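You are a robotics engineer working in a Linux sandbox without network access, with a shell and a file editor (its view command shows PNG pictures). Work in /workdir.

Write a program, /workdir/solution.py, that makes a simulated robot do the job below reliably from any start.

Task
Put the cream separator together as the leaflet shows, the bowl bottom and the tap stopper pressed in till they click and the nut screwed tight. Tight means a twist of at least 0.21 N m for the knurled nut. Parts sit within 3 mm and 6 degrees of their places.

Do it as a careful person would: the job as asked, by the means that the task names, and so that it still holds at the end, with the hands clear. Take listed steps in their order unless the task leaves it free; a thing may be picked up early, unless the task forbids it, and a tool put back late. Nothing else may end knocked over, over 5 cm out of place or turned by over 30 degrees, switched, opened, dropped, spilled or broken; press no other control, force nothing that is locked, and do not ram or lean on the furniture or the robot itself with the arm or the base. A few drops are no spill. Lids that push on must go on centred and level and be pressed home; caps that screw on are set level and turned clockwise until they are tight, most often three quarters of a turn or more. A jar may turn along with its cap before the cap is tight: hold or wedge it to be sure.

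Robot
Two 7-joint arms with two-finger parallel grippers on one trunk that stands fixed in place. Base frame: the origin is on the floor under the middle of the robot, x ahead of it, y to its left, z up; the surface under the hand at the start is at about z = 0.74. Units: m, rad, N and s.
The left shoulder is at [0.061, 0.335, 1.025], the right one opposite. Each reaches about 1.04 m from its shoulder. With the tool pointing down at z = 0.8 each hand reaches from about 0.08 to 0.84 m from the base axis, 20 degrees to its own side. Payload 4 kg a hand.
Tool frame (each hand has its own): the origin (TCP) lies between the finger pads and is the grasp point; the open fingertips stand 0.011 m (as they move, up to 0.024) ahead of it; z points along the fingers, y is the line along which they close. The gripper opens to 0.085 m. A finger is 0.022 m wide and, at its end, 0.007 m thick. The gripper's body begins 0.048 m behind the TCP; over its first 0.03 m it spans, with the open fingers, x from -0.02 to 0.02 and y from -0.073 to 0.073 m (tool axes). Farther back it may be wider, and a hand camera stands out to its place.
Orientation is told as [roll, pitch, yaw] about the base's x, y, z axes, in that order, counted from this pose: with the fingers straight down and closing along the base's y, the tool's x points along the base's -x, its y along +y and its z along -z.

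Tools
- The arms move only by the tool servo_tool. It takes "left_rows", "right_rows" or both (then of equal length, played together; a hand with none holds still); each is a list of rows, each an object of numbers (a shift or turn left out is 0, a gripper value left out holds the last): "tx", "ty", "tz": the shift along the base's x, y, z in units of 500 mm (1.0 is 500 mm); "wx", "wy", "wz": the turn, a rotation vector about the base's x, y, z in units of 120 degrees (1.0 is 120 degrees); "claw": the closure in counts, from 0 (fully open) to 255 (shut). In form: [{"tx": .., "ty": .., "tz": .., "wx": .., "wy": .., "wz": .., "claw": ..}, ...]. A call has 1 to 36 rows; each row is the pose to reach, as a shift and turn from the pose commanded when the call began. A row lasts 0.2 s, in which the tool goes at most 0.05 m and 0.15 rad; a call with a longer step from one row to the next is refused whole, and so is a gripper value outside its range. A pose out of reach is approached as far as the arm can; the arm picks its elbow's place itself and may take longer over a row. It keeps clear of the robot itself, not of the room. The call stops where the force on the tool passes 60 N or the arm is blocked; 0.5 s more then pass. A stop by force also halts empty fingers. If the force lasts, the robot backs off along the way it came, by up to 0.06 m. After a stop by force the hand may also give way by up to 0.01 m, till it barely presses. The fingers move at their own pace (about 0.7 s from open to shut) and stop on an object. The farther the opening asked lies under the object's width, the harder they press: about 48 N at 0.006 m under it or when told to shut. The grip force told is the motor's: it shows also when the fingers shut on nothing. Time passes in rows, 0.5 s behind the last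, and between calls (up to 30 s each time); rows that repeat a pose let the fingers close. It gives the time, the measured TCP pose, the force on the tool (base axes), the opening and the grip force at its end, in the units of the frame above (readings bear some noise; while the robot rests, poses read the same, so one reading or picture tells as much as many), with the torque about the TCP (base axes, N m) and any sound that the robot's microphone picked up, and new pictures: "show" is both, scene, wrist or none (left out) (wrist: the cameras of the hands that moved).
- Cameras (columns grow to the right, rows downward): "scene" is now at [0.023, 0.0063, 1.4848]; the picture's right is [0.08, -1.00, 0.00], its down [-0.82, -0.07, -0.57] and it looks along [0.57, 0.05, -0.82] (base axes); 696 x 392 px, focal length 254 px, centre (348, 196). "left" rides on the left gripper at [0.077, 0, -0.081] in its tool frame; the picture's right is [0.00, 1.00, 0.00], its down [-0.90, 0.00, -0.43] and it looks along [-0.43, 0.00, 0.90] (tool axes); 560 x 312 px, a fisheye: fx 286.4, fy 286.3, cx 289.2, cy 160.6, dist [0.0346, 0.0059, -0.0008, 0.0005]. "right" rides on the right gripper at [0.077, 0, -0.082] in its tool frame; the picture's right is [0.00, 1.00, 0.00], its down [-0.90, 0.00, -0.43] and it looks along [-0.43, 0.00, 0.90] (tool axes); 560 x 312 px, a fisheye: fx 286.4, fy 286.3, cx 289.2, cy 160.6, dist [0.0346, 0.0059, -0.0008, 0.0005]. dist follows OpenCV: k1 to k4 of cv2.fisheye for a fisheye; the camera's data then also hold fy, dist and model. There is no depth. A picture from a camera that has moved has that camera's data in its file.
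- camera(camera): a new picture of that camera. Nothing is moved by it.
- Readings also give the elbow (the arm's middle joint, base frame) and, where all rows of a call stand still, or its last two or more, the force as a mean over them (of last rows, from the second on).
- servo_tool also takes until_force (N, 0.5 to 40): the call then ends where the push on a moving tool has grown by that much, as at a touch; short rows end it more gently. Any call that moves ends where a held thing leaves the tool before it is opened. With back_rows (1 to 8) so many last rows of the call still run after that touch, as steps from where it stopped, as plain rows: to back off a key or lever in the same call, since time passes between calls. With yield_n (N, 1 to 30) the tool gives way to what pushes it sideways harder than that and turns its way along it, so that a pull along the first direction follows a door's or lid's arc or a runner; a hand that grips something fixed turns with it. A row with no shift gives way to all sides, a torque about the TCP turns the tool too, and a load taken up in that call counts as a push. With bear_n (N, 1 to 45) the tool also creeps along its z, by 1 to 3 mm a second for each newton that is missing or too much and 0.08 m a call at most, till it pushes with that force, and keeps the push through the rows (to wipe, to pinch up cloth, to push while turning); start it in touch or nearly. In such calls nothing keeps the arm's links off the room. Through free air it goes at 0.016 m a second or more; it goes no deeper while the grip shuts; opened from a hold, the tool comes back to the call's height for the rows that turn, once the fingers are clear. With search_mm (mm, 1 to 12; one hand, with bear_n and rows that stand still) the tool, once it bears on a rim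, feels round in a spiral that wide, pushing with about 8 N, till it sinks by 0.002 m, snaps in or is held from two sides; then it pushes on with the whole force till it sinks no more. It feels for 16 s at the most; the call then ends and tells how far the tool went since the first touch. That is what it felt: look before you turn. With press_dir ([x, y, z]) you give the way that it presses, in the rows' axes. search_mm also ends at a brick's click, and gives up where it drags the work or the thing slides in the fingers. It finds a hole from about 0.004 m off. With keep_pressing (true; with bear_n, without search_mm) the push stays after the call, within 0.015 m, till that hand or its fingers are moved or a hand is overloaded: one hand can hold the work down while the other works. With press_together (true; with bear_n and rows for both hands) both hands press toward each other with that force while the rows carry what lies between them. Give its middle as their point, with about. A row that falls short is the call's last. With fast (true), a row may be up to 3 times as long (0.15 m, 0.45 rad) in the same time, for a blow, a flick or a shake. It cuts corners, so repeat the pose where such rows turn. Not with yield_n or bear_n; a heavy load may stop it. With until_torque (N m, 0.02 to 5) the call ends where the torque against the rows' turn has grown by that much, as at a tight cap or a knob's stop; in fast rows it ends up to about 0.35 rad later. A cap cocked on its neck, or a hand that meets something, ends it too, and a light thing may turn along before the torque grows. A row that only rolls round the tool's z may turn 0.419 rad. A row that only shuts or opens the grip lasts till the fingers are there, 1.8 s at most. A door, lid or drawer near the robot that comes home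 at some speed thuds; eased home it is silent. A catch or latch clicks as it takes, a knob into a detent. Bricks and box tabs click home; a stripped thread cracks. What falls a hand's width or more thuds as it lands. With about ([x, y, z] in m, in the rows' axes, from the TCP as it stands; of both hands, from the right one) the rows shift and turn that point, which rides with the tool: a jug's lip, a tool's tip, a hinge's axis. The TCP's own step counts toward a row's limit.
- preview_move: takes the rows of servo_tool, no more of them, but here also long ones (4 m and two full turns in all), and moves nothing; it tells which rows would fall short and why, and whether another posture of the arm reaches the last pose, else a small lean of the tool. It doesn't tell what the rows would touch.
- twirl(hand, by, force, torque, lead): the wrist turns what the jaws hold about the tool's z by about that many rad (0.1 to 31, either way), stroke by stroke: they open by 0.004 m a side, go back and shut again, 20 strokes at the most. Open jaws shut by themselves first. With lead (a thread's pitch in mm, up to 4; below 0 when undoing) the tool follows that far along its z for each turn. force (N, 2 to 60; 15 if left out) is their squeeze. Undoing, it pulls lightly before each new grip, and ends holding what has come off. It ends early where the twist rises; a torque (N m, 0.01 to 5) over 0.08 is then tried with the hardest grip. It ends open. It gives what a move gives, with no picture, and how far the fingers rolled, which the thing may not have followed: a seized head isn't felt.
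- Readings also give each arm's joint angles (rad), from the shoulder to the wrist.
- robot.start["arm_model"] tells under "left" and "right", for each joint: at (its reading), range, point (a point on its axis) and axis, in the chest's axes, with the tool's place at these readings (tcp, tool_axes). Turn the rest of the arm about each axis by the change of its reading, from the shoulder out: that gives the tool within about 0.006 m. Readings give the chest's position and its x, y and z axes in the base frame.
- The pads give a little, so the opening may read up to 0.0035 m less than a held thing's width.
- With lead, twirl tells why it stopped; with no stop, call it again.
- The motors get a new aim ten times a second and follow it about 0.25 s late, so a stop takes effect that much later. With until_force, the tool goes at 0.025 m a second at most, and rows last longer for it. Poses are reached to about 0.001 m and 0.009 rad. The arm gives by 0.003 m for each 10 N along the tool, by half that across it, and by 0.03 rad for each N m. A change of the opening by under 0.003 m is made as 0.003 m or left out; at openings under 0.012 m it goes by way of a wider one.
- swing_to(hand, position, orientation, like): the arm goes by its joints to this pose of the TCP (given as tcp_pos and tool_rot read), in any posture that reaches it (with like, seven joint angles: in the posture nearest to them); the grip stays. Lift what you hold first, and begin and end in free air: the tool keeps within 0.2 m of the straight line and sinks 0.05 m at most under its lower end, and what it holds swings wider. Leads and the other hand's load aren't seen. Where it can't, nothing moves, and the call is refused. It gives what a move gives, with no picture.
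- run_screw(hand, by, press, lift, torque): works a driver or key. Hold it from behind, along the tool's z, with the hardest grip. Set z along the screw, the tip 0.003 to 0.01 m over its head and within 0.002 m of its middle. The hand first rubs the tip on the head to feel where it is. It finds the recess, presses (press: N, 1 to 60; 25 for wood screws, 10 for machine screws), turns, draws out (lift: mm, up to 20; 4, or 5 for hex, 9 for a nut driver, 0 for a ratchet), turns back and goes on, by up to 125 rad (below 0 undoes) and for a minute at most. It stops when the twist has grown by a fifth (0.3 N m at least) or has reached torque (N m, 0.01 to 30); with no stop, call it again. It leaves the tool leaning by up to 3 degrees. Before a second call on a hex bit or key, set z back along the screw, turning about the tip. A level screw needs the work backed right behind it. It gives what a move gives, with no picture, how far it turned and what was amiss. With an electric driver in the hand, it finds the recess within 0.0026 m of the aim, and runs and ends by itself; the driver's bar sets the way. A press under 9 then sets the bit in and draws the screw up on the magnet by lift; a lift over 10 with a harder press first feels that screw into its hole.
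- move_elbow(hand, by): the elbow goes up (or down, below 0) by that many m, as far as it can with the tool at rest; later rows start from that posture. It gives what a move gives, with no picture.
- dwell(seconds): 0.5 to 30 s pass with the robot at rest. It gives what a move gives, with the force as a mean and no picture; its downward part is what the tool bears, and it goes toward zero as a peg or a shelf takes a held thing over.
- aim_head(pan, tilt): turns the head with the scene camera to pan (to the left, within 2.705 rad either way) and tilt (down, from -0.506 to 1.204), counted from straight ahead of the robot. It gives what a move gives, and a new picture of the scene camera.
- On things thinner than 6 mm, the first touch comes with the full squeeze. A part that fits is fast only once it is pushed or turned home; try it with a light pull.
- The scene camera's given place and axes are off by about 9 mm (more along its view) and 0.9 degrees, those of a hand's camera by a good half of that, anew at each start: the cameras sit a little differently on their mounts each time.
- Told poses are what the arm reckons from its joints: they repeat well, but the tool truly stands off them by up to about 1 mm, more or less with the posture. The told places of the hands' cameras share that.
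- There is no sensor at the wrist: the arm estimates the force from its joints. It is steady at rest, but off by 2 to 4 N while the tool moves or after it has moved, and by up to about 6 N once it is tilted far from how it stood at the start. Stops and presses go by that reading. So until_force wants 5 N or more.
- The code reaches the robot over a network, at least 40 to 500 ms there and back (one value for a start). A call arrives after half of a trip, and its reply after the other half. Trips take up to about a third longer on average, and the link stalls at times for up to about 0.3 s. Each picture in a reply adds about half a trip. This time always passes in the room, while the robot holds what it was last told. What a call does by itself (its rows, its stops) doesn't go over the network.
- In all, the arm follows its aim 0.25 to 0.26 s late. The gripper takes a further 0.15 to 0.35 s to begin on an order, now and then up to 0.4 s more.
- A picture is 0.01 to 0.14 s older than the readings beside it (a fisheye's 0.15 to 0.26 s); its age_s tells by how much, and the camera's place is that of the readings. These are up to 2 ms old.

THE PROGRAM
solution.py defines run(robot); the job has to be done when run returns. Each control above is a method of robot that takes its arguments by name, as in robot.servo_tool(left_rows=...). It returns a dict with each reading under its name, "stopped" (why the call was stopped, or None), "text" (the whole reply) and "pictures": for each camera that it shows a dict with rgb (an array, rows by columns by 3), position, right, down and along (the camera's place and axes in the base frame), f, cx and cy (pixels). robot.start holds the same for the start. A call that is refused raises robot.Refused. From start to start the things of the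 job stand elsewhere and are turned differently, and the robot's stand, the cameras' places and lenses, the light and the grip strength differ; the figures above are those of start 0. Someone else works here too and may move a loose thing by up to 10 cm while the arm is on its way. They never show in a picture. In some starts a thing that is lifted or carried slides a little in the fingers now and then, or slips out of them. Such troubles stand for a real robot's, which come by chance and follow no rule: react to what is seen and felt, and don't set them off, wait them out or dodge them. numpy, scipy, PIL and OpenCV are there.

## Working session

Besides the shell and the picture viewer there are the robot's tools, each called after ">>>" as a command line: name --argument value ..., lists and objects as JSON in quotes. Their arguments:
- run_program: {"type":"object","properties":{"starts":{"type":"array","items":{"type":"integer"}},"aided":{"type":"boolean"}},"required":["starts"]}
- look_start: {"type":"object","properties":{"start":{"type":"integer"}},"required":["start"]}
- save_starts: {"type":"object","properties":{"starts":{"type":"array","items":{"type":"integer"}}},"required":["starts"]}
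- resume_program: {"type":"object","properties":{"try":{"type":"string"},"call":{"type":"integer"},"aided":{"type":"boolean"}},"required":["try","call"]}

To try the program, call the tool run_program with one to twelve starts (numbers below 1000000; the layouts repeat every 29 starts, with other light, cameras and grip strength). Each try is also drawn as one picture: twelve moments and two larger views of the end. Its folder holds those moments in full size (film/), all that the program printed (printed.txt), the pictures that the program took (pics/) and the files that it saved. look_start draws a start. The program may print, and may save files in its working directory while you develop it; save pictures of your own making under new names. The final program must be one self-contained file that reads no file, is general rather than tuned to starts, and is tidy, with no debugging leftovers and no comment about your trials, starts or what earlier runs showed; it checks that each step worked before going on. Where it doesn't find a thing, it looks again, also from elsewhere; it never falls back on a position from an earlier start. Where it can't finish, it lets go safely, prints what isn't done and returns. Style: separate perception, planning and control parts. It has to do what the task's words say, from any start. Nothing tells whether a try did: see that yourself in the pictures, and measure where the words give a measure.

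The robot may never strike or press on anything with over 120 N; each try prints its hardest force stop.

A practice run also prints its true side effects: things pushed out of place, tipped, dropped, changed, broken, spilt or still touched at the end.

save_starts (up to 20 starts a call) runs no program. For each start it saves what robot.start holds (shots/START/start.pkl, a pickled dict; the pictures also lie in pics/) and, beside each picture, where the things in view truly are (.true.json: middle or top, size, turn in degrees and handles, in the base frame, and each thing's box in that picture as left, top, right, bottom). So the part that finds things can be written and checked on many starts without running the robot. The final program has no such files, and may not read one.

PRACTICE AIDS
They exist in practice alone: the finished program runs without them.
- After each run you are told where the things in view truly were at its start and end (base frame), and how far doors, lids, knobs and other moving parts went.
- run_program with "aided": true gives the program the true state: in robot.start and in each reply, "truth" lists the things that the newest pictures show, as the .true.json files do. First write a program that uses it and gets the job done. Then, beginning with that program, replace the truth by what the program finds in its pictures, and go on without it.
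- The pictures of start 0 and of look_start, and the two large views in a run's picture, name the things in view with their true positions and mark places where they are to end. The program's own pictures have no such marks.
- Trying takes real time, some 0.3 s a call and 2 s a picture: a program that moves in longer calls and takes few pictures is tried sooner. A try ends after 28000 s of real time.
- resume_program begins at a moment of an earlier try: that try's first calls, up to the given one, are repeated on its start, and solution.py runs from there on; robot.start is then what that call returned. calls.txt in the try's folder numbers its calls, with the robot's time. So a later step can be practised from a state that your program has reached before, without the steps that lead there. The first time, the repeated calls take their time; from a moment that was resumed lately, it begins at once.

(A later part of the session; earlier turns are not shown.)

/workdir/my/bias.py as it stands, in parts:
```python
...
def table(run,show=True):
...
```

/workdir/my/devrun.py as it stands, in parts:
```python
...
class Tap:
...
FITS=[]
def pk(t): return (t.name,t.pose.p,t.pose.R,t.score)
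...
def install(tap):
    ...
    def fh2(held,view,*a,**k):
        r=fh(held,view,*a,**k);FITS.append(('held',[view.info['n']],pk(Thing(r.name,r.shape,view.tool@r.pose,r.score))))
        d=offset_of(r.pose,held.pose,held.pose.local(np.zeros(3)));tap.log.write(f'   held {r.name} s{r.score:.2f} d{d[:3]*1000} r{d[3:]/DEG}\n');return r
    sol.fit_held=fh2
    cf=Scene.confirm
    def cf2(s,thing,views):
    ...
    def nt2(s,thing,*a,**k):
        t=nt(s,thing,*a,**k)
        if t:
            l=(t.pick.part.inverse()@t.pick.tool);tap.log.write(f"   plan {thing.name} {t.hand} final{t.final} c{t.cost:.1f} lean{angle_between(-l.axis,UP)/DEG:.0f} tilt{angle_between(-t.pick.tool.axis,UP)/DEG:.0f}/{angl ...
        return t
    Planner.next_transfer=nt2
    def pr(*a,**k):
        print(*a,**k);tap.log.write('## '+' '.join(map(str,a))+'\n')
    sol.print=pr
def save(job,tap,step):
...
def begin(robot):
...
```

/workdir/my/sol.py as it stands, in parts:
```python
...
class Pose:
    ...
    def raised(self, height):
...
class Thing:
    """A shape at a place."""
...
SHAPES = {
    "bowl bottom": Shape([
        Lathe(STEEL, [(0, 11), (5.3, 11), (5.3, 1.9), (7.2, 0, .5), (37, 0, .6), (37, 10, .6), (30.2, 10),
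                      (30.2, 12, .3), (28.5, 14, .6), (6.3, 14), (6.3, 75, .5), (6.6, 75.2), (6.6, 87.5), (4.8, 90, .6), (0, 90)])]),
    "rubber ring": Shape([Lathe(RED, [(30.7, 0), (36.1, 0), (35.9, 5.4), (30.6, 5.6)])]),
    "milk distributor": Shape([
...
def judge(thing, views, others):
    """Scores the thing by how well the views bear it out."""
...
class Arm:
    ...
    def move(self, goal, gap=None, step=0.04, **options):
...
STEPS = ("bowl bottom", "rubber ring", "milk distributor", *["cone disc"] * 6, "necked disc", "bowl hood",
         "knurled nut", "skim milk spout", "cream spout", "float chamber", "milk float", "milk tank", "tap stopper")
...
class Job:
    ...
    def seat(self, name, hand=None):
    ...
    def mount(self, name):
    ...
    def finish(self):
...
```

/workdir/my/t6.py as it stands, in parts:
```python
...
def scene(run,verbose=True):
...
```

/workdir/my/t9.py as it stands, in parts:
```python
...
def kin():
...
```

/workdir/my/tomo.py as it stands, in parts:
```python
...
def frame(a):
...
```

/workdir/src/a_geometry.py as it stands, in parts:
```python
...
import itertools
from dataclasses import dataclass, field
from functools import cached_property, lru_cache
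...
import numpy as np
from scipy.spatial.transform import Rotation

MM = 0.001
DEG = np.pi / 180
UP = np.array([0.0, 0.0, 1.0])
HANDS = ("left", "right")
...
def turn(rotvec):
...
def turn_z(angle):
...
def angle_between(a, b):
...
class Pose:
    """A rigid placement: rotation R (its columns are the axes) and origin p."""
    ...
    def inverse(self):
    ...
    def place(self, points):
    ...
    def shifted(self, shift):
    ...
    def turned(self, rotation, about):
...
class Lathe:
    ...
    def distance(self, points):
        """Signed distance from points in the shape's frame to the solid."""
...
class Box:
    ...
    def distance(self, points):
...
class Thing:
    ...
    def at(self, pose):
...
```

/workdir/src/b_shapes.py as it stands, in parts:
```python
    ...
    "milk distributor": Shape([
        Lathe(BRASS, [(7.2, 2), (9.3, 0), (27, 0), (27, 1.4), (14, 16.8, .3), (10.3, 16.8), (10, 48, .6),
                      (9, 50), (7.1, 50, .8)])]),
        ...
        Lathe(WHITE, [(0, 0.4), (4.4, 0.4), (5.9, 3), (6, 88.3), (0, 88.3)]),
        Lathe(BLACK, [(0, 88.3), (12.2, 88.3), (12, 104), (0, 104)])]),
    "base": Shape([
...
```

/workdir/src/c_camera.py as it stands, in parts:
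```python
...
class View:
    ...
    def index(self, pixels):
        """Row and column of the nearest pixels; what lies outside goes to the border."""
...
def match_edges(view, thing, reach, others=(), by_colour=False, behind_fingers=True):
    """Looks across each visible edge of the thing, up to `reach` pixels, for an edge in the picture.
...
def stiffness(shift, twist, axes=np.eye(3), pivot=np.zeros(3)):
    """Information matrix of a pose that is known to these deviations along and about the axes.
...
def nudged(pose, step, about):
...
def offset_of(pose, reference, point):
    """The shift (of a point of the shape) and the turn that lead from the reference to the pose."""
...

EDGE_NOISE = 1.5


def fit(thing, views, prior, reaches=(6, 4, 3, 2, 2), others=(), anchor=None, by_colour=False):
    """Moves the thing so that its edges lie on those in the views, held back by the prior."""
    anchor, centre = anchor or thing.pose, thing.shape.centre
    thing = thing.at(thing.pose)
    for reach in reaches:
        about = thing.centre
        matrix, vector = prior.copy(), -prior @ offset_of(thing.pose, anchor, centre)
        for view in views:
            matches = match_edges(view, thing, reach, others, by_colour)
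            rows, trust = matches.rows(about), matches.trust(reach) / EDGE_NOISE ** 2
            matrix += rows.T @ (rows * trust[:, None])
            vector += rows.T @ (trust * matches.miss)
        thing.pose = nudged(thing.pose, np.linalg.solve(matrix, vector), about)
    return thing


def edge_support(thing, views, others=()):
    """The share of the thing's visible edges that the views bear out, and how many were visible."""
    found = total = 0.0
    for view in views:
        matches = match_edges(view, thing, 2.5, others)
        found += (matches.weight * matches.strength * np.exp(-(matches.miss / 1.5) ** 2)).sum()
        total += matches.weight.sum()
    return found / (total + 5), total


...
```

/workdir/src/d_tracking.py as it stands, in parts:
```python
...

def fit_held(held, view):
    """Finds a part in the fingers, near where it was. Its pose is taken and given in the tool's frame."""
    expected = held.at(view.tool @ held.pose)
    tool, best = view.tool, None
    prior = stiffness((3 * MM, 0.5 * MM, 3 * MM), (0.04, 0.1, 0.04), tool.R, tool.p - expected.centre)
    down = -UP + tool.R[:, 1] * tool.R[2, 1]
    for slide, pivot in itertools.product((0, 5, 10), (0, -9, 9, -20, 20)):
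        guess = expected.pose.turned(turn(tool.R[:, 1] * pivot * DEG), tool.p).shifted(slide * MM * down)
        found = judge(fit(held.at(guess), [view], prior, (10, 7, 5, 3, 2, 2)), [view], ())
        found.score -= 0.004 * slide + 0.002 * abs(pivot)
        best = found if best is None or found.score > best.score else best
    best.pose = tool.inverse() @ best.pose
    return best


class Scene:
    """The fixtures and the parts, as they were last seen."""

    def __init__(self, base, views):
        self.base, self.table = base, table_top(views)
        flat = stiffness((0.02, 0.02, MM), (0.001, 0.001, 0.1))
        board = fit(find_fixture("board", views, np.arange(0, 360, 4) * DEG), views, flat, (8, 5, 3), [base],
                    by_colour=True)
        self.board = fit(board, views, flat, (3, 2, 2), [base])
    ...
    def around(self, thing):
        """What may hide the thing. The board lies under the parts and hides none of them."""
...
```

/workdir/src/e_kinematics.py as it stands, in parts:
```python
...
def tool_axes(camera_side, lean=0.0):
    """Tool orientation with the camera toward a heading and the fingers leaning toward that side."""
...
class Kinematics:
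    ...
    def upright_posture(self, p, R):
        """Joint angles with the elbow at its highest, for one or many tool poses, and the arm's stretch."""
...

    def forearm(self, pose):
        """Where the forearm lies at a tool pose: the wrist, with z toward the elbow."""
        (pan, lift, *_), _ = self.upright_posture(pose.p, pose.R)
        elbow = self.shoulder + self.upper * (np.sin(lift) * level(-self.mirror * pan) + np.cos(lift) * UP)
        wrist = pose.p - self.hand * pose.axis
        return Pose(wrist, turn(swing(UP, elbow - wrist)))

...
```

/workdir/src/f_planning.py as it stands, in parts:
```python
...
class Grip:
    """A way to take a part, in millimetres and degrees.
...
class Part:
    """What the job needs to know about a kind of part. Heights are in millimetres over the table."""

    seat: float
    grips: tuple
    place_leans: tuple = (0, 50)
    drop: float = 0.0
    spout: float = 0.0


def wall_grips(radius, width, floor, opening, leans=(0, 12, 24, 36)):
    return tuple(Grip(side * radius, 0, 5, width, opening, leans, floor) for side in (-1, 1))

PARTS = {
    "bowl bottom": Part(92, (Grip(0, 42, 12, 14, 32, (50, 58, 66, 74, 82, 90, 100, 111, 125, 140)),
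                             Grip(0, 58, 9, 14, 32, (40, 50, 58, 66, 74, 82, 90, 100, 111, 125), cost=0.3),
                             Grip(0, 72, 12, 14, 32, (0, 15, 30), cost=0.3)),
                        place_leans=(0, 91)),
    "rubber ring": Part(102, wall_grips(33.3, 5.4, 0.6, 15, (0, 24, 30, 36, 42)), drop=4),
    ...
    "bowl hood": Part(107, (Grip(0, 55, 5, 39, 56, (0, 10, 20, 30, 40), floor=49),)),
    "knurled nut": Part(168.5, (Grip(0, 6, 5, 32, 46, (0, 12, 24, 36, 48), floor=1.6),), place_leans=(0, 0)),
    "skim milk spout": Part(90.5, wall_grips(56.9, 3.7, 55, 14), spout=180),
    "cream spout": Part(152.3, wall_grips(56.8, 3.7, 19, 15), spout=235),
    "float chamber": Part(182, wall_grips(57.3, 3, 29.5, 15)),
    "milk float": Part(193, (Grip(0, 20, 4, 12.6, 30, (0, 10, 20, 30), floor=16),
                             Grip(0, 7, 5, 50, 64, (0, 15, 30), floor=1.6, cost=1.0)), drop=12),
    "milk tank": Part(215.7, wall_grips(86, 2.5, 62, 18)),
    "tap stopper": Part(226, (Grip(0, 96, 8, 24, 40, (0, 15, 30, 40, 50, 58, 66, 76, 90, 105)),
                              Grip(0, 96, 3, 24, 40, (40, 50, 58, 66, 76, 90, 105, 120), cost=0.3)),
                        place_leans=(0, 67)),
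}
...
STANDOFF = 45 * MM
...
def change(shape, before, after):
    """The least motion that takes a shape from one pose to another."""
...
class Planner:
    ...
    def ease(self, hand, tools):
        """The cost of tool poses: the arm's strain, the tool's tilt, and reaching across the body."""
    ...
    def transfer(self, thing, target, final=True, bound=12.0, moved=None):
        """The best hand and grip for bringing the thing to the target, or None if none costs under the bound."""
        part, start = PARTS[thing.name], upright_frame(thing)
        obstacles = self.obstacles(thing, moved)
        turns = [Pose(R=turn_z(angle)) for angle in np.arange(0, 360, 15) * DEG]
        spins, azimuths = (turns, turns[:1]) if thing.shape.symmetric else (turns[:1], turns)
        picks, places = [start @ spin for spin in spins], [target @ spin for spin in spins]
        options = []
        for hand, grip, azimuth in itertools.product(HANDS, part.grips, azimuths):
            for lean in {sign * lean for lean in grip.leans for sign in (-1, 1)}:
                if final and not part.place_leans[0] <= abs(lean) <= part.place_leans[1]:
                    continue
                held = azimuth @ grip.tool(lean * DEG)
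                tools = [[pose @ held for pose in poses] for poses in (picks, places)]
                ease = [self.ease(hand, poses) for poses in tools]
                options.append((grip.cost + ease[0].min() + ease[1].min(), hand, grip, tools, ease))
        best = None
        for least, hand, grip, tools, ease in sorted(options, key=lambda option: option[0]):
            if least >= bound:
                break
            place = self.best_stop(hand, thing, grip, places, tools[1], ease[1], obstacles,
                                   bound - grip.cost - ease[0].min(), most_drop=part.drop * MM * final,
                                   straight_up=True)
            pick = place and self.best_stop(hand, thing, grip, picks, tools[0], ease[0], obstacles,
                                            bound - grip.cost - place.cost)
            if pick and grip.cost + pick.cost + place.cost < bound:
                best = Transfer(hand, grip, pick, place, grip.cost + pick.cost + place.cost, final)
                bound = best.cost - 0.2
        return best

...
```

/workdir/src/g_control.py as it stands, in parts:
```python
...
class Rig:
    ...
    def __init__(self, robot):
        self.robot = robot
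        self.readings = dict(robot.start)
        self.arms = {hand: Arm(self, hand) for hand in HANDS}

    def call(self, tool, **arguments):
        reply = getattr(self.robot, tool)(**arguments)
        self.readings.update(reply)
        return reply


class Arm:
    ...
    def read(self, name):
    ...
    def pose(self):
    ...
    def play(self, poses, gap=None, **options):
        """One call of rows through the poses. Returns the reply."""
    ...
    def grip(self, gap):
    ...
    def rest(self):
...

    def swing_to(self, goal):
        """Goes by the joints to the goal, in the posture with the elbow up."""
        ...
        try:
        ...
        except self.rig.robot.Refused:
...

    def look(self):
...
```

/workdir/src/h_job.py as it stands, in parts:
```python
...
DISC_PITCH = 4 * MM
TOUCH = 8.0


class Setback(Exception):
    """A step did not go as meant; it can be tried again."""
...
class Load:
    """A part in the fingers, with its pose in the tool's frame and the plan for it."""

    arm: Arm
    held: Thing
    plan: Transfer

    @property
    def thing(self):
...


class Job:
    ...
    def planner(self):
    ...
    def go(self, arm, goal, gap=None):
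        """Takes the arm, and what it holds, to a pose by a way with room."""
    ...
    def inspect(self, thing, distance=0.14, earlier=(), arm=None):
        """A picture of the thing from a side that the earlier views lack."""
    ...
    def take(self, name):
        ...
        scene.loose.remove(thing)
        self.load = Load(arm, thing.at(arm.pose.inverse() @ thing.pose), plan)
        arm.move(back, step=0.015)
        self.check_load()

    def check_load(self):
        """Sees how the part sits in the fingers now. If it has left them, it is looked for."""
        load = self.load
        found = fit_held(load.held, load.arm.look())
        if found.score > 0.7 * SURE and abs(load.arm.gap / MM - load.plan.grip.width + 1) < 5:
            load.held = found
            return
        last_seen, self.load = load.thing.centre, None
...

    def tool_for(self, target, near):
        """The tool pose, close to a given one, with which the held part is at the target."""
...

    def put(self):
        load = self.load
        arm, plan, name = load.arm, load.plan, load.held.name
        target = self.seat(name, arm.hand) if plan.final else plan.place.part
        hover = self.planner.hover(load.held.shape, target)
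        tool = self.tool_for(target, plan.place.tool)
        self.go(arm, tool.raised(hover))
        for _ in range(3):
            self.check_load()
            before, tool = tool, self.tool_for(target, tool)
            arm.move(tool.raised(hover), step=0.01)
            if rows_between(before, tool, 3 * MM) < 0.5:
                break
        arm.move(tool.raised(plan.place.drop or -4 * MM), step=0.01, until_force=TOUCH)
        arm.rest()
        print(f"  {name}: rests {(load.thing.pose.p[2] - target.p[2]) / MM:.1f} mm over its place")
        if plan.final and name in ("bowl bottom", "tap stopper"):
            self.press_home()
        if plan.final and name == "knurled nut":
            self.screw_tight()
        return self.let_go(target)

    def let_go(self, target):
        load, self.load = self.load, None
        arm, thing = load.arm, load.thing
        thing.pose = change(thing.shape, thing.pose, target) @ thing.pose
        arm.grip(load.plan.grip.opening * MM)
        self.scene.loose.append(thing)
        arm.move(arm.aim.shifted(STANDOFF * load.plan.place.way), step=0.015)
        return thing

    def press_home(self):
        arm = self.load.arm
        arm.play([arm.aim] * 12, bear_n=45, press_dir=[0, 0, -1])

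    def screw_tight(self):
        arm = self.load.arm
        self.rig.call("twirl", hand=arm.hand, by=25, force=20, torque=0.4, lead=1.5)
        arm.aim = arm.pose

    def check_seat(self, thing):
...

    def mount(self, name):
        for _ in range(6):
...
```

>>> resume_program --try "014_start0" --call 406

```text
start 0: the program ran to its end; ended at 806 s after 9 calls; force stops 0; side effects: none; picture: runs/015_start0/film.png
truly, at the start (base frame, m): rubber ring middle [0.552, -0.4, 0.762], turned -91.0 degrees; milk distributor middle [0.695, 0.097, 0.765], turned -69.0 degrees; cone disc middle [0.38, -0.216, 0.77], turned -91.0 degrees; cone disc middle [0.378, -0.306, 0.77], turned -91.0 degrees; cone disc middle [0.376, -0.396, 0.77], turned -91.0 degrees; cone disc middle [0.468, -0.218, 0.77], turned -91.0 degrees; cone disc middle [0.466, -0.308, 0.77], turned -91.0 degrees; cone disc middle [0.464, -0.398, 0.77], turned -91.0 degrees; necked disc middle [0.554, -0.31, 0.776], turned -91.0 degrees; bowl hood middle [0.706, -0.307, 0.777], turned 7.0 degrees; skim milk spout middle [0.847, 0.098, 0.774], turned 170.0 degrees; cream spout middle [0.486, 0.167, 0.758], turned 177.0 degrees; float chamber middle [0.43, 0.329, 0.76], turned 94.0 degrees; milk tank middle [0.66, 0.465, 0.786], turned 3.0 degrees; milk float middle [0.72, -0.131, 0.752], turned -86.0 degrees; bowl bottom middle [0.412, -0.06, 0.762], turned -150.0 degrees
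truly, at the end (base frame, m): rubber ring middle [0.575, -0.001, 0.845], turned 142.0 degrees; bowl hood middle [0.575, 0.0, 0.878], turned 38.0 degrees; skim milk spout middle [0.847, 0.098, 0.774], turned 170.0 degrees; cream spout middle [0.486, 0.167, 0.758], turned 177.0 degrees; float chamber middle [0.43, 0.329, 0.76], turned 94.0 degrees; milk tank middle [0.66, 0.465, 0.786], turned 3.0 degrees; milk float middle [0.72, -0.131, 0.752], turned -86.0 degrees; bowl bottom middle [0.575, 0.0, 0.877], turned 164.0 degrees; knurled nut middle [0.575, 0.0, 0.915], turned -133.0 degrees; tap stopper middle [0.664, -0.435, 0.757], turned -49.0 degrees; separator crank middle [0.613, -0.103, 0.813], turned to -0.0 degrees (shut 0.0, open 360.0); drying board middle [0.511, -0.309, 0.76], turned -91.0 degrees; leaflet middle [0.905, -0.265, 0.873], turned -85.0 degrees
truly, parts that move: separator crank turns from 0 (shut) to 360 (open) degrees: -0 at the start, -0 to -0 on the way, -0 at the end
twirl [574.6  -0.7 939.1] [-0.7 -2.3  0.8] T 0.160 j7 -1.79 g47.3
['fingers rolled: 12.008', 'strokes: 5'] ['stopped', 'text', 'time', 'chest position', 'chest axes', 'head pan, tilt', 'fingers rolled', 'strokes', 'pictures']
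twirl [575.1  -1.1 937.1] [-1.1 -2.1 -0.2] T 0.040 j7 -1.25 g47.3
['fingers rolled: 12.008', 'strokes: 5'] ['stopped', 'text', 'time', 'chest position', 'chest axes', 'head pan, tilt', 'fingers rolled', 'strokes', 'pictures']
twirl [574.   -0.5 935.4] [-1.6 -1.5  0.5] T 0.110 j7 -0.99 g47.3
['fingers rolled: 10.036', 'strokes: 6', 'stopped: the twist at the wrist rose to the torque asked for'] ['stopped', 'text', 'time', 'chest position', 'chest axes', 'head pan, tilt', 'fingers rolled', 'strokes', 'pictures']
```

```bash
cd /workdir; tail -1 runs/015_start0/calls.txt; echo 015_start0 > my/resume.txt
cat > solution.py <<'EOF'
import sys;sys.path.insert(0,'/workdir/my')
import devrun
from sol import *
def run(robot):
    job,tap,k=devrun.begin(robot);arm=job.arms['right'];sc=job.scene
    arm.move(arm.aim.raised(0.06))
    sc.mounted.append(Thing('knurled nut',SHAPES['knurled nut'],job.seat('knurled nut')))
    for k in range(12,18):
        devrun.save(job,tap,k)
        if not job.mount(STEPS[k]):break
    devrun.save(job,tap,99);job.finish()
EOF
```

```text
415 805.9 s camera
```

>>> resume_program --try "015_start0" --call 415 --aided true

```text
start 0: the program ran to its end; ended at 1046 s after 165 calls; force stops 0; side effects: none; picture: runs/016_start0/film.png
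truly, at the start (base frame, m): rubber ring middle [0.552, -0.4, 0.762], turned -91.0 degrees; milk distributor middle [0.695, 0.097, 0.765], turned -69.0 degrees; cone disc middle [0.38, -0.216, 0.77], turned -91.0 degrees; cone disc middle [0.378, -0.306, 0.77], turned -91.0 degrees; cone disc middle [0.376, -0.396, 0.77], turned -91.0 degrees; cone disc middle [0.468, -0.218, 0.77], turned -91.0 degrees; cone disc middle [0.466, -0.308, 0.77], turned -91.0 degrees; cone disc middle [0.464, -0.398, 0.77], turned -91.0 degrees; necked disc middle [0.554, -0.31, 0.776], turned -91.0 degrees; bowl hood middle [0.706, -0.307, 0.777], turned 7.0 degrees; skim milk spout middle [0.847, 0.098, 0.774], turned 170.0 degrees; cream spout middle [0.486, 0.167, 0.758], turned 177.0 degrees; float chamber middle [0.43, 0.329, 0.76], turned 94.0 degrees; milk tank middle [0.66, 0.465, 0.786], turned 3.0 degrees; milk float middle [0.72, -0.131, 0.752], turned -86.0 degrees; bowl bottom middle [0.412, -0.06, 0.762], turned -150.0 degrees
truly, at the end (base frame, m): skim milk spout middle [0.575, 0.034, 0.865], turned -90.0 degrees; cream spout middle [0.555, 0.008, 0.91], turned -91.0 degrees; float chamber middle [0.575, 0.0, 0.941], turned 54.0 degrees; milk tank middle [0.575, 0.0, 1.0], turned -42.0 degrees; tap stopper middle [0.548, -0.003, 1.02], turned -142.0 degrees; drying board middle [0.511, -0.309, 0.76], turned -91.0 degrees
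truly, parts that move: separator crank turns from 0 (shut) to 360 (open) degrees: -0 at the start, -0 to -0 on the way, -0 at the end
  skim milk spout: rests 0.0 mm over its place
  skim milk spout: seen at [-0.2 -0.3  0.1] tilt 0.2 score 0.80
  cream spout: rests 0.0 mm over its place
  cream spout: seen at [ 0.4 -0.6 -0.3] tilt 0.3 score 0.76
  float chamber: rests -0.0 mm over its place
  float chamber: seen at [-0.1 -0.2 -0.9] tilt 0.7 score 0.74
  milk float: rests -0.4 mm over its place
  milk float: seen at [-0.1  0.4  0.3] tilt 1.0 score 0.70
  milk tank: rests -2.2 mm over its place
  milk tank: seen at [-0.3 -0.2 -0.7] tilt 0.3 score 0.71
  tap stopper: rests 16.5 mm over its place
  tap stopper: seen at [-1.   0.2  0.4] tilt 1.2 score 0.06
```

```bash
cd /workdir; sed -n '/== step 17/,$p' runs/016_start0/log.txt | cut -c1-260 | head -40; grep -E "held|plan" runs/016_start0/log.txt | cut -c1-150 | head -20; python my/fv.py 016_start0 2 $(grep -B1 "held tap" runs/016_start0/log.txt | grep servo | awk '{print $1+1"f"}') $(grep -B3 "stopper: seen" runs/016_start0/log.txt | grep servo | awk 'NR!=2{print $1+1"f"}')
```

```text
== step 17 after call 543
544 t990 w270 servo_tool left {'left_rows': 12} p[ 469.8  499.8 1139.6] F[ 0.7 -1.3  0.3] g85.1  
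545 t992 w272 swing_to left {} p[ 469.7  499.9 1139.9] F[ 0.9 -1.9 -0.1] g85.1  
546 t995 w275 servo_tool right {'right_rows': 8} p[ 621.9 -434.9  912.9] F[-2.  -1.2  0.7] g85.1  
547 t996 w275 servo_tool right {'right_rows': 2} p[ 621.9 -435.   913.1] F[-2.1 -1.2  0.8] g85.1  
549 t1001 w281 servo_tool right {'right_rows': 17} p[ 658.3 -446.8  918.2] F[-2.1 -2.2 -0.1] g85.1  
550 t1002 w281 servo_tool right {'right_rows': 2} p[ 658.3 -446.7  918.2] F[-2.2 -2.2 -0.1] g85.1  
   rest tap stopper True s0.76 p[ 690.5 -390.1  760.8] d[-0.4  0.  -0.6] t94.8
   plan tap stopper right finalTrue c2.0 lean50 tilt45/50 drop0 h96
552 t1004 w284 servo_tool right {'right_rows': 5} p[ 634.8 -485.5  812.8] F[-1.8 -3.  -0.3] g40.0  
553 t1005 w285 servo_tool right {'right_rows': 2} p[ 634.9 -485.3  812.9] F[-1.8 -3.  -0.4] g40.0  
   rest tap stopper True s0.73 p[ 690.5 -390.2  761.7] d[-0.1 -0.1  0.9] t94.8
555 t1007 w288 servo_tool right {'right_rows': 4, 'until_force': 10.0} p[ 634.4 -485.4  768.9] F[-2.5 -1.1  1.5] g40.0  
556 t1009 w290 servo_tool right {'right_rows': 1} p[ 634.4 -485.4  768.9] F[-2.5 -1.   1.6] g25.3  
557 t1010 w292 servo_tool right {'right_rows': 3} p[ 634.6 -485.   813.6] F[-1.7 -2.6 -1.8] g25.3  
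558 t1012 w293 servo_tool right {'right_rows': 2} p[ 634.8 -485.2  813.4] F[-2.2 -2.5 -0.5] g25.3  
   held tap stopper s0.69 d[ 1.6  0.  -1.8] r[-0.2  0.1  0.2]
560 t1020 w305 servo_tool right {'right_rows': 35} p[ 566.4  -50.6 1173.3] F[-3.5 -2.3 -0.6] g25.3  
561 t1022 w308 servo_tool right {'right_rows': 7} p[ 558.7   -4.2 1100.9] F[-3.4 -1.6  1.3] g25.3  
562 t1023 w309 servo_tool right {'right_rows': 2} p[ 559.    -4.4 1101.1] F[-3.9 -1.3  0.8] g25.3  
   held tap stopper s0.50 d[0.6 0.  0.1] r[ 0.1 -2.4  0.3]
564 t1024 w312 servo_tool right {'right_rows': 1} p[ 558.3   -4.1 1100.2] F[-3.6 -1.4  0.6] g25.3  
565 t1025 w316 servo_tool right {'right_rows': 4, 'until_force': 8.0} p[ 558.7   -5.1 1089.2] F[-3.4 -1.5  1.4] g25.3 STOP stopped in row 3 (right hand): the force on the tool changed by as much as was asked; the  
566 t1026 w320 servo_tool right {'right_rows': 2} p[ 558.6   -5.  1089.1] F[-3.3 -2.3  0.1] g25.3  
##   tap stopper: rests 16.5 mm over its place
567 t1029 w332 servo_tool right {'right_rows': 12, 'bear_n': 45, 'press_dir': [0, 0, -1]} p[ 560.8   -3.8 1087.8] F[-4.8 -5.  45.2] g25.3  
568 t1030 w338 servo_tool right {'right_rows': 1} p[ 558.7   -4.3 1050.3] F[-3.6 -1.3  0.9] g39.6  
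569 t1032 w341 servo_tool right {'right_rows': 3} p[ 558.5   -4.6 1094.4] F[-3.7 -1.5 -0.2] g39.6  
570 t1033 w342 servo_tool right {'right_rows': 2} p[ 558.5   -4.3 1094.9] F[-3.6 -1.3 -0.2] g39.6  
572 t1035 w345 servo_tool right {'right_rows': 7} p[ 543.6  -18.1 1134.7] F[-2.  -1.5 -0.8] g85.1  
573 t1036 w346 servo_tool right {'right_rows': 2} p[ 543.7  -18.1 1134.7] F[-2.1 -1.3 -0.8] g85.1  
##   tap stopper: seen at [-1.   0.2  0.4] tilt 1.2 score 0.06
== step 99 after call 574
575 t1040 w351 servo_tool right {'right_rows': 13} p[ 469.8 -500.1 1139.1] F[-2.4 -1.3  0.5] g85.1  
576 t1043 w353 swing_to right {} p[ 470.4 -500.1 1140. ] F[-1.8 -1.9  0.3] g85.1  
577 t1044 w353 servo_tool left {'left_rows': 1} p[ 469.8  500.  1140.1] F[ 0.4 -1.9  0.6] g85.1  
578 t1044 w354 servo_tool left {'left_rows': 1} p[ 469.8  499.9 1140.1] F[ 0.6 -1.9  0.7] g85.1  
579 t1045 w355 swing_to left {} p[ 469.8  500.  1140.1] F[ 0.5 -1.8  0.6] g85.1  
580 t1046 w356 servo_tool right {'right_rows': 1} p[ 470.5 -500.  1140. ] F[-1.7 -1.8  0.4] g85.1  
   plan skim milk spout left finalTrue c1.2 lean24 tilt24/24 drop0 h0
   held skim milk spout s0.78 d[-0.9  0.6  0.5] r[ 0.5  0.1 -0.3]
   held skim milk spout s0.75 d[-0.1  0.3 -0. ] r[0.1 0.1 0. ]
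   plan cream spout left finalTrue c0.5 lean0 tilt0/0 drop0 h0
   held cream spout s0.74 d[ 0.4  0.6 -0.5] r[-0.2 -0.4  0.2]
   held cream spout s0.74 d[-0.1  0.2 -0.1] r[ 0.1  0.3 -0. ]
   plan float chamber left finalTrue c0.1 lean0 tilt0/0 drop0 h0
   held float chamber s0.68 d[ 0.1 -0.6 -1.4] r[1.3 0.3 0. ]
   held float chamber s0.69 d[ 0.1 -0.3 -0.3] r[ 0.2  0.3 -0. ]
   plan milk float right finalTrue c0.4 lean10 tilt10/10 drop0 h20
   held milk float s0.68 d[ 0.2 -0.1 -0.9] r[ 0.4  0.4 -0. ]
   held milk float s0.67 d[-0.8 -0.   0.2] r[ 0.  1. -0.]
   plan milk tank left finalTrue c0.0 lean0 tilt0/0 drop0 h0
   held milk tank s0.58 d[-0.3  0.6 -2.3] r[ 2.2 -0.5 -0. ]
   held milk tank s0.67 d[-0.1  0.1 -0. ] r[ 0.2 -0.1 -0. ]
   plan tap stopper right finalTrue c2.0 lean50 tilt45/50 drop0 h96
   held tap stopper s0.69 d[ 1.6  0.  -1.8] r[-0.2  0.1  0.2]
   held tap stopper s0.50 d[0.6 0.  0.1] r[ 0.1 -2.4  0.3]
```

View /workdir/my/a.png

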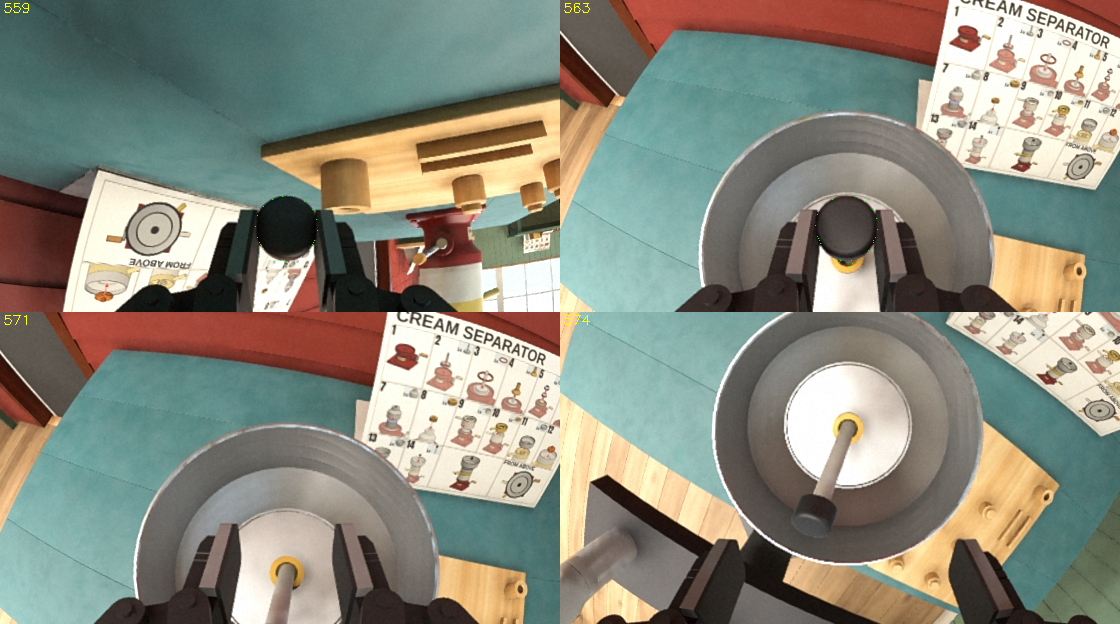

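```bash
cd /workdir; python - <<'EOF'
p='src/c_camera.py';s=open(p).read()
i=s.index('def fit(');j=s.index('def edge_support')
s=s[:i]+'''def fit(thing, views, prior, reaches=(6, 4, 3, 2, 2), others=(), anchor=None, by_colour=False):
    """Moves the thing so that its edges lie on those in the views, held back by the prior.

    Its size is left in some doubt, so that a slightly wrong outline does not tell the distance.
    """
    anchor, centre = anchor or thing.pose, thing.shape.centre
    thing = thing.at(thing.pose)
    for reach in reaches:
        about = thing.centre
        matrix = block_diag(prior, SIZE_DOUBT ** -2)
        vector = np.r_[-prior @ offset_of(thing.pose, anchor, centre), 0]
        for view in views:
            matches = match_edges(view, thing, reach, others, by_colour)
            rows = np.c_[matches.rows(about), (matches.slope * (matches.points - about)).sum(1)]
            trust = matches.trust(reach) / EDGE_NOISE ** 2
            matrix += rows.T @ (rows * trust[:, None])
            vector += rows.T @ (trust * matches.miss)
        thing.pose = nudged(thing.pose, np.linalg.solve(matrix, vector)[:6], about)
    return thing


'''+s[j:]
s=s.replace('EDGE_NOISE = 1.5\n','EDGE_NOISE = 1.5\nSIZE_DOUBT = 0.008\n')
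open(p,'w').write(s)
p='src/a_geometry.py';s=open(p).read()
s=s.replace('from dataclasses import dataclass, field','from dataclasses import dataclass').replace('from scipy.spatial','from scipy.linalg import block_diag\nfrom scipy.spatial')
open(p,'w').write(s)

p='src/d_tracking.py';s=open(p).read()
i=s.index('def fit_held');j=s.index('class Scene')
s=s[:i]+'''def fit_held(grasped, view):
    """Finds a part in the fingers: where it was grasped or, if the view says so, where it has slid to.

    Poses are taken and given in the tool's frame. Returns the part and whether it has slid.
    """
    tool = view.tool
    expected = grasped.at(tool @ grasped.pose)

    def attempt(pose, shift, pivot, reaches):
        prior = stiffness((shift, 0.5 * MM, shift), (0.03, pivot, 0.02), tool.R, tool.p - expected.centre)
        return judge(fit(grasped.at(pose), [view], prior, reaches), [view], ())

    steady, slid = attempt(expected.pose, 0.35 * MM, 0.015, (7, 5, 3, 2, 2)), None
    down = -UP + tool.R[:, 1] * tool.R[2, 1]
    for slide, pivot in itertools.product((0, 4, 8), (0, -9, 9, -20, 20)):
        guess = expected.pose.turned(turn(tool.R[:, 1] * pivot * DEG), tool.p).shifted(slide * MM * down)
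        found = attempt(guess, 2 * MM, 0.08, (10, 7, 5, 3, 2, 2))
        found.score -= 0.004 * slide + 0.002 * abs(pivot)
        slid = found if slid is None or found.score > slid.score else slid
    best = slid if slid.score > steady.score + 0.1 else steady
    best.pose = tool.inverse() @ best.pose
    return best, best is slid


def fit_seated(thing, views, others):
    """Finds a part that was put on its seat: there, or caught somewhere above it."""
    best = None
    for rise in (0, -4, 4, 8, 12, 17):
        found = fit(thing.at(thing.pose.raised(rise * MM)), views, stiffness((MM, MM, 2 * MM), 0.05), others=others)
        judge(found, views, others).score -= 0.05 * (rise != 0)
        best = found if best is None or found.score > best.score else best
    return best


'''+s[j:]
open(p,'w').write(s)

p='src/f_planning.py';s=open(p).read()
s=s.replace('''    drop: float = 0.0
    spout: float = 0.0

''','''    drop: float = 0.0
    spout: float = 0.0
    proud: float = 0.0
    blind_leans: tuple = ()

''')
s=s.replace('''    """What the job needs to know about a kind of part. Heights are in millimetres over the table."""
''','''    """What the job needs to know about a kind of part, in millimetres and degrees.

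    `seat` is its height over the table when in place, `proud` how much higher it rests before it is
    pressed or screwed home, `drop` how far it may slide down by itself, and `spout` its heading on
    the base. At the `blind_leans` the hand's camera cannot make out how it is held.
    """
''')
s=s.replace("place_leans=(0, 91)),","place_leans=(0, 91), proud=7),").replace("place_leans=(0, 0)),","place_leans=(0, 0), proud=9),")
s=s.replace("place_leans=(0, 67)),","place_leans=(0, 67), proud=7, blind_leans=(30, 40, 50)),").replace('Grip(0, 96, 8, 24, 40','Grip(0, 96, 8, 25.5, 40').replace('Grip(0, 96, 3, 24, 40','Grip(0, 96, 3, 25.5, 40')
s=s.replace('Part(215.7','Part(214').replace('Part(182,','Part(181.5,').replace('Part(226,','Part(224,')
s=s.replace('''                options.append((grip.cost + ease[0].min()''','''                ease[1] += 2.0 * final * (lean in part.blind_leans)
                options.append((grip.cost + ease[0].min()''')
open(p,'w').write(s)
p='src/b_shapes.py';s=open(p).read()
s=s.replace('(12.2, 88.3), (12, 104)','(12.6, 88.3), (12.6, 104)').replace('(10.3, 16.8), (10, 48, .6)','(10.4, 16.8), (10.4, 48, .6)')
open(p,'w').write(s)

p='src/g_control.py';s=open(p).read()
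s=s.replace('''    def swing_to(self''','''    def bear(self, force, poses=(), rows=3, **options):
        """Pushes straight down with a force, at rest or along some poses. Returns the reply."""
        return self.play(poses or [self.aim] * rows, bear_n=force, press_dir=[0, 0, -1], **options)

    def twirl(self, angle, torque, lead):
        """Turns what the fingers hold clockwise, stroke by stroke. Tells whether the torque was reached."""
        reply = self.rig.call("twirl", hand=self.hand, by=angle, force=20, torque=torque, lead=lead / MM)
        self.aim = self.pose
        return "twist" in (reply["stopped"] or "")

    def swing_to(self''')
s=s.replace('''        self.readings.update(reply)
''','''        self.readings.update(reply)
        self.clicked |= any(line.startswith("heard") and ("snap" in line or "click" in line)
                            for line in reply["text"].splitlines())
''').replace('''        self.readings = dict(robot.start)
''','''        self.readings = dict(robot.start)
        self.clicked = False
''')
open(p,'w').write(s)

p='src/h_job.py';s=open(p).read()
s=s.replace('''    arm: Arm
    held: Thing
    plan: Transfer
''','''    arm: Arm
    plan: Transfer
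    grasped: Thing
    held: Thing
''')
s=s.replace('''        self.load = Load(arm, thing.at(arm.pose.inverse() @ thing.pose), plan)
''','''        grasped = thing.at(arm.pose.inverse() @ thing.pose)
        self.load = Load(arm, plan, grasped, grasped)
''')
s=s.replace('''        found = fit_held(load.held, load.arm.look())
''','''        found, slid = fit_held(load.grasped, load.arm.look())
''').replace('''            load.held = found
''','''            load.held, load.grasped = found, found if slid else load.grasped
''')
i=s.index('    def put(self)');j=s.index('    def mount(self')
s=s[:i]+'''    def put(self):
        """Brings the held part over its target, lowers it there, makes it fast if need be and lets go."""
        load = self.load
        arm, plan, name = load.arm, load.plan, load.held.name
        target = self.seat(name, arm.hand) if plan.final else plan.place.part
        hover = self.planner.hover(load.held.shape, target)
        tool = self.tool_for(target, plan.place.tool)
        if plan.final and name == "knurled nut":
            tool = arm.kinematics.wound_back(tool, target.p)
        self.go(arm, self.tool_for(target, tool).raised(hover))
        self.check_load()
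        tool = self.tool_for(target, tool)
        arm.move(tool.raised(hover), step=0.01)
        self.rig.clicked = False
        self.lower(tool, target, hover)
        if plan.final and name == "knurled nut":
            self.screw_tight(target)
        elif plan.final and PARTS[name].proud:
            self.press_home(target)
        return self.let_go(target)

    def height_over(self, target):
        return self.load.thing.pose.p[2] - target.p[2]

    def lower(self, tool, target, hover):
        """Lowers the held part till it rests. If it catches on the way, it feels for the way in."""
        load = self.load
        arm, drop = load.arm, load.plan.place.drop
        enough = max(drop, PARTS[load.held.name].proud * MM * load.plan.final) + 2 * MM
        for feel in (True, False):
            goal = arm.aim.raised(tool.p[2] + (drop or -4 * MM) - arm.aim.p[2])
            arm.move(goal, step=0.006, until_force=TOUCH)
            print(f"  {load.held.name}: rests {self.height_over(target) / MM:.1f} mm over its place")
            if self.height_over(target) < enough or not load.plan.final:
                return
            if feel:
                arm.bear(TOUCH, search_mm=4)
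        arm.move(arm.aim.raised(tool.p[2] + hover - arm.aim.p[2]), step=0.01, until_force=25)
        raise Setback("it caught on the way down")

    def let_go(self, target):
        load, self.load = self.load, None
        arm, thing = load.arm, load.thing
        thing.pose = change(thing.shape, thing.pose, target) @ thing.pose
        arm.grip(load.plan.grip.opening * MM)
        self.scene.loose.append(thing)
        arm.move(arm.aim.shifted(STANDOFF * load.plan.place.way), step=0.015)
        return thing

    def press_home(self, target):
        """Presses the held part down, harder and harder, till it clicks."""
        arm = self.load.arm
        for force in (20, 32, 45):
            if not self.rig.clicked:
                arm.bear(force, rows=8)
                print(f"  pressed {force}: {self.height_over(target) / MM:.1f} {self.rig.clicked}")
        if not self.rig.clicked:
            arm.move(arm.aim.raised(-0.02), step=0.002)
            print(f"  pressed hard: {self.height_over(target) / MM:.1f} {self.rig.clicked}")
        arm.rest()

    def screw_tight(self, target):
        """Starts the nut on its thread under a light push, then turns it down till it is tight."""
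        arm = self.load.arm
        for _ in range(2):
            nut = self.load.thing.pose.p
            arm.bear(TOUCH, [arm.aim.turned(turn_z(-angle), nut) for angle in np.linspace(0.13, 1.82, 14)])
        print(f"  started: {self.height_over(target) / MM:.1f}")
        for _ in range(4):
            tight = arm.twirl(25, NUT_TORQUE, NUT_LEAD)
            print(f"  twirled: {self.height_over(target) / MM:.1f} {tight}")
            if tight:
                return

    def check_seat(self, thing):
        views = [self.active.look()]
        views.append(self.inspect(thing, 0.1, views, self.active))
        found = fit_seated(thing, views, self.scene.around(thing))
        off = found.pose.p - thing.pose.p
        print(f"  {thing.name}: seen at {off / MM} tilt {found.pose.tilt / DEG:.1f} score {found.score:.2f}")
        self.scene.loose.remove(thing)
        self.scene.mounted.append(thing)

'''+s[j:]
s=s.replace('TOUCH = 8.0\n','TOUCH = 8.0\nNUT_TORQUE = 0.35\nNUT_LEAD = 1.2 * MM\n')
open(p,'w').write(s)
p='src/e_kinematics.py';s=open(p).read()
s=s.replace('''    def forearm(self, pose):''','''    def wound_back(self, pose, about):
        """The pose turned counter-clockwise about a vertical line, to leave the wrist room to turn clockwise."""
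        spin = self.upright_posture(pose.p, pose.R)[0][6] * self.mirror
        return pose.turned(turn_z(spin + 1.9), about)

    def forearm(self, pose):''')
open(p,'w').write(s)

p='my/devrun.py';s=open(p).read()
s=s.replace("""r=fh(held,view,*a,**k);FITS.append(('held',[view.info['n']],pk(Thing(r.name,r.shape,view.tool@r.pose,r.score))))""","""r,sl=fh(held,view,*a,**k);FITS.append(('held',[view.info['n']],pk(Thing(r.name,r.shape,view.tool@r.pose,r.score)),pk(held)))""")
s=s.replace("r{d[3:]/DEG}\\n');return r\n","r{d[3:]/DEG} {\"SLID\" if sl else \"\"}\\n');return r,sl\n    fs=sol.fit_seated\n    def fs2(thing,views,*a):\n        r=fs(thing,views,*a);FITS.append(('seat',[v.info['n'] for v in views],pk(r),pk(thing)));return r\n    sol.fit_seated=fs2\n")
s=s.replace("""    def pr(*a,**k):
        print(*a,**k);""","""    def pr(*a,**k):
        if not any(w in str(a[0]) for w in('rests','seen at','pressed','started','twirled')): print(*a,**k)
        """)
s=s.replace("lean{angle_between(-l.axis,UP)/DEG:.0f}","lean{np.sign(l.R[2,0])*angle_between(-l.axis,UP)/DEG:.0f}")
open(p,'w').write(s)
EOF
./build.sh; cd my; python - <<'EOF'
from t9 import *
K=kin()
for h in HANDS:
    k=K[h];P=Pose([0.575,0,0.94],tool_axes(0));q,_=k.upright_posture(P.p,P.R);W=k.wound_back(P,P.p);Q=W.turned(turn_z(-1),P.p)
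    print(h,k.mirror,q[6],k.upright_posture(W.p,W.R)[0][6],k.upright_posture(Q.p,Q.R)[0][6],k.upper,k.fore,k.hand,k.shoulder)
    print([round(float(k.upright_posture(np.array([x,y,0.94]),P.R)[1]),4) for x,y in((.675,0),(.675,.05),(.625,0))])
EOF
cat > ../solution.py <<'EOF'
import sys;sys.path.insert(0,'/workdir/my')
import devrun
def run(robot): devrun.run(robot)
EOF
```

```text
left 1.0 -0.5698145436086672 -1.9 -0.9 0.42079836026296497 0.3143622909955963 0.30950059773771044 [0.06  0.33  1.025]
[0.7331, 0.712, 0.6917]
right -1.0 -0.5700898749993286 1.9000000000000004 0.9000000000000002 0.4208917913193365 0.31441302453937875 0.3095000161550883 [ 0.06  -0.33   1.025]
[0.7332, 0.757, 0.6918]
```

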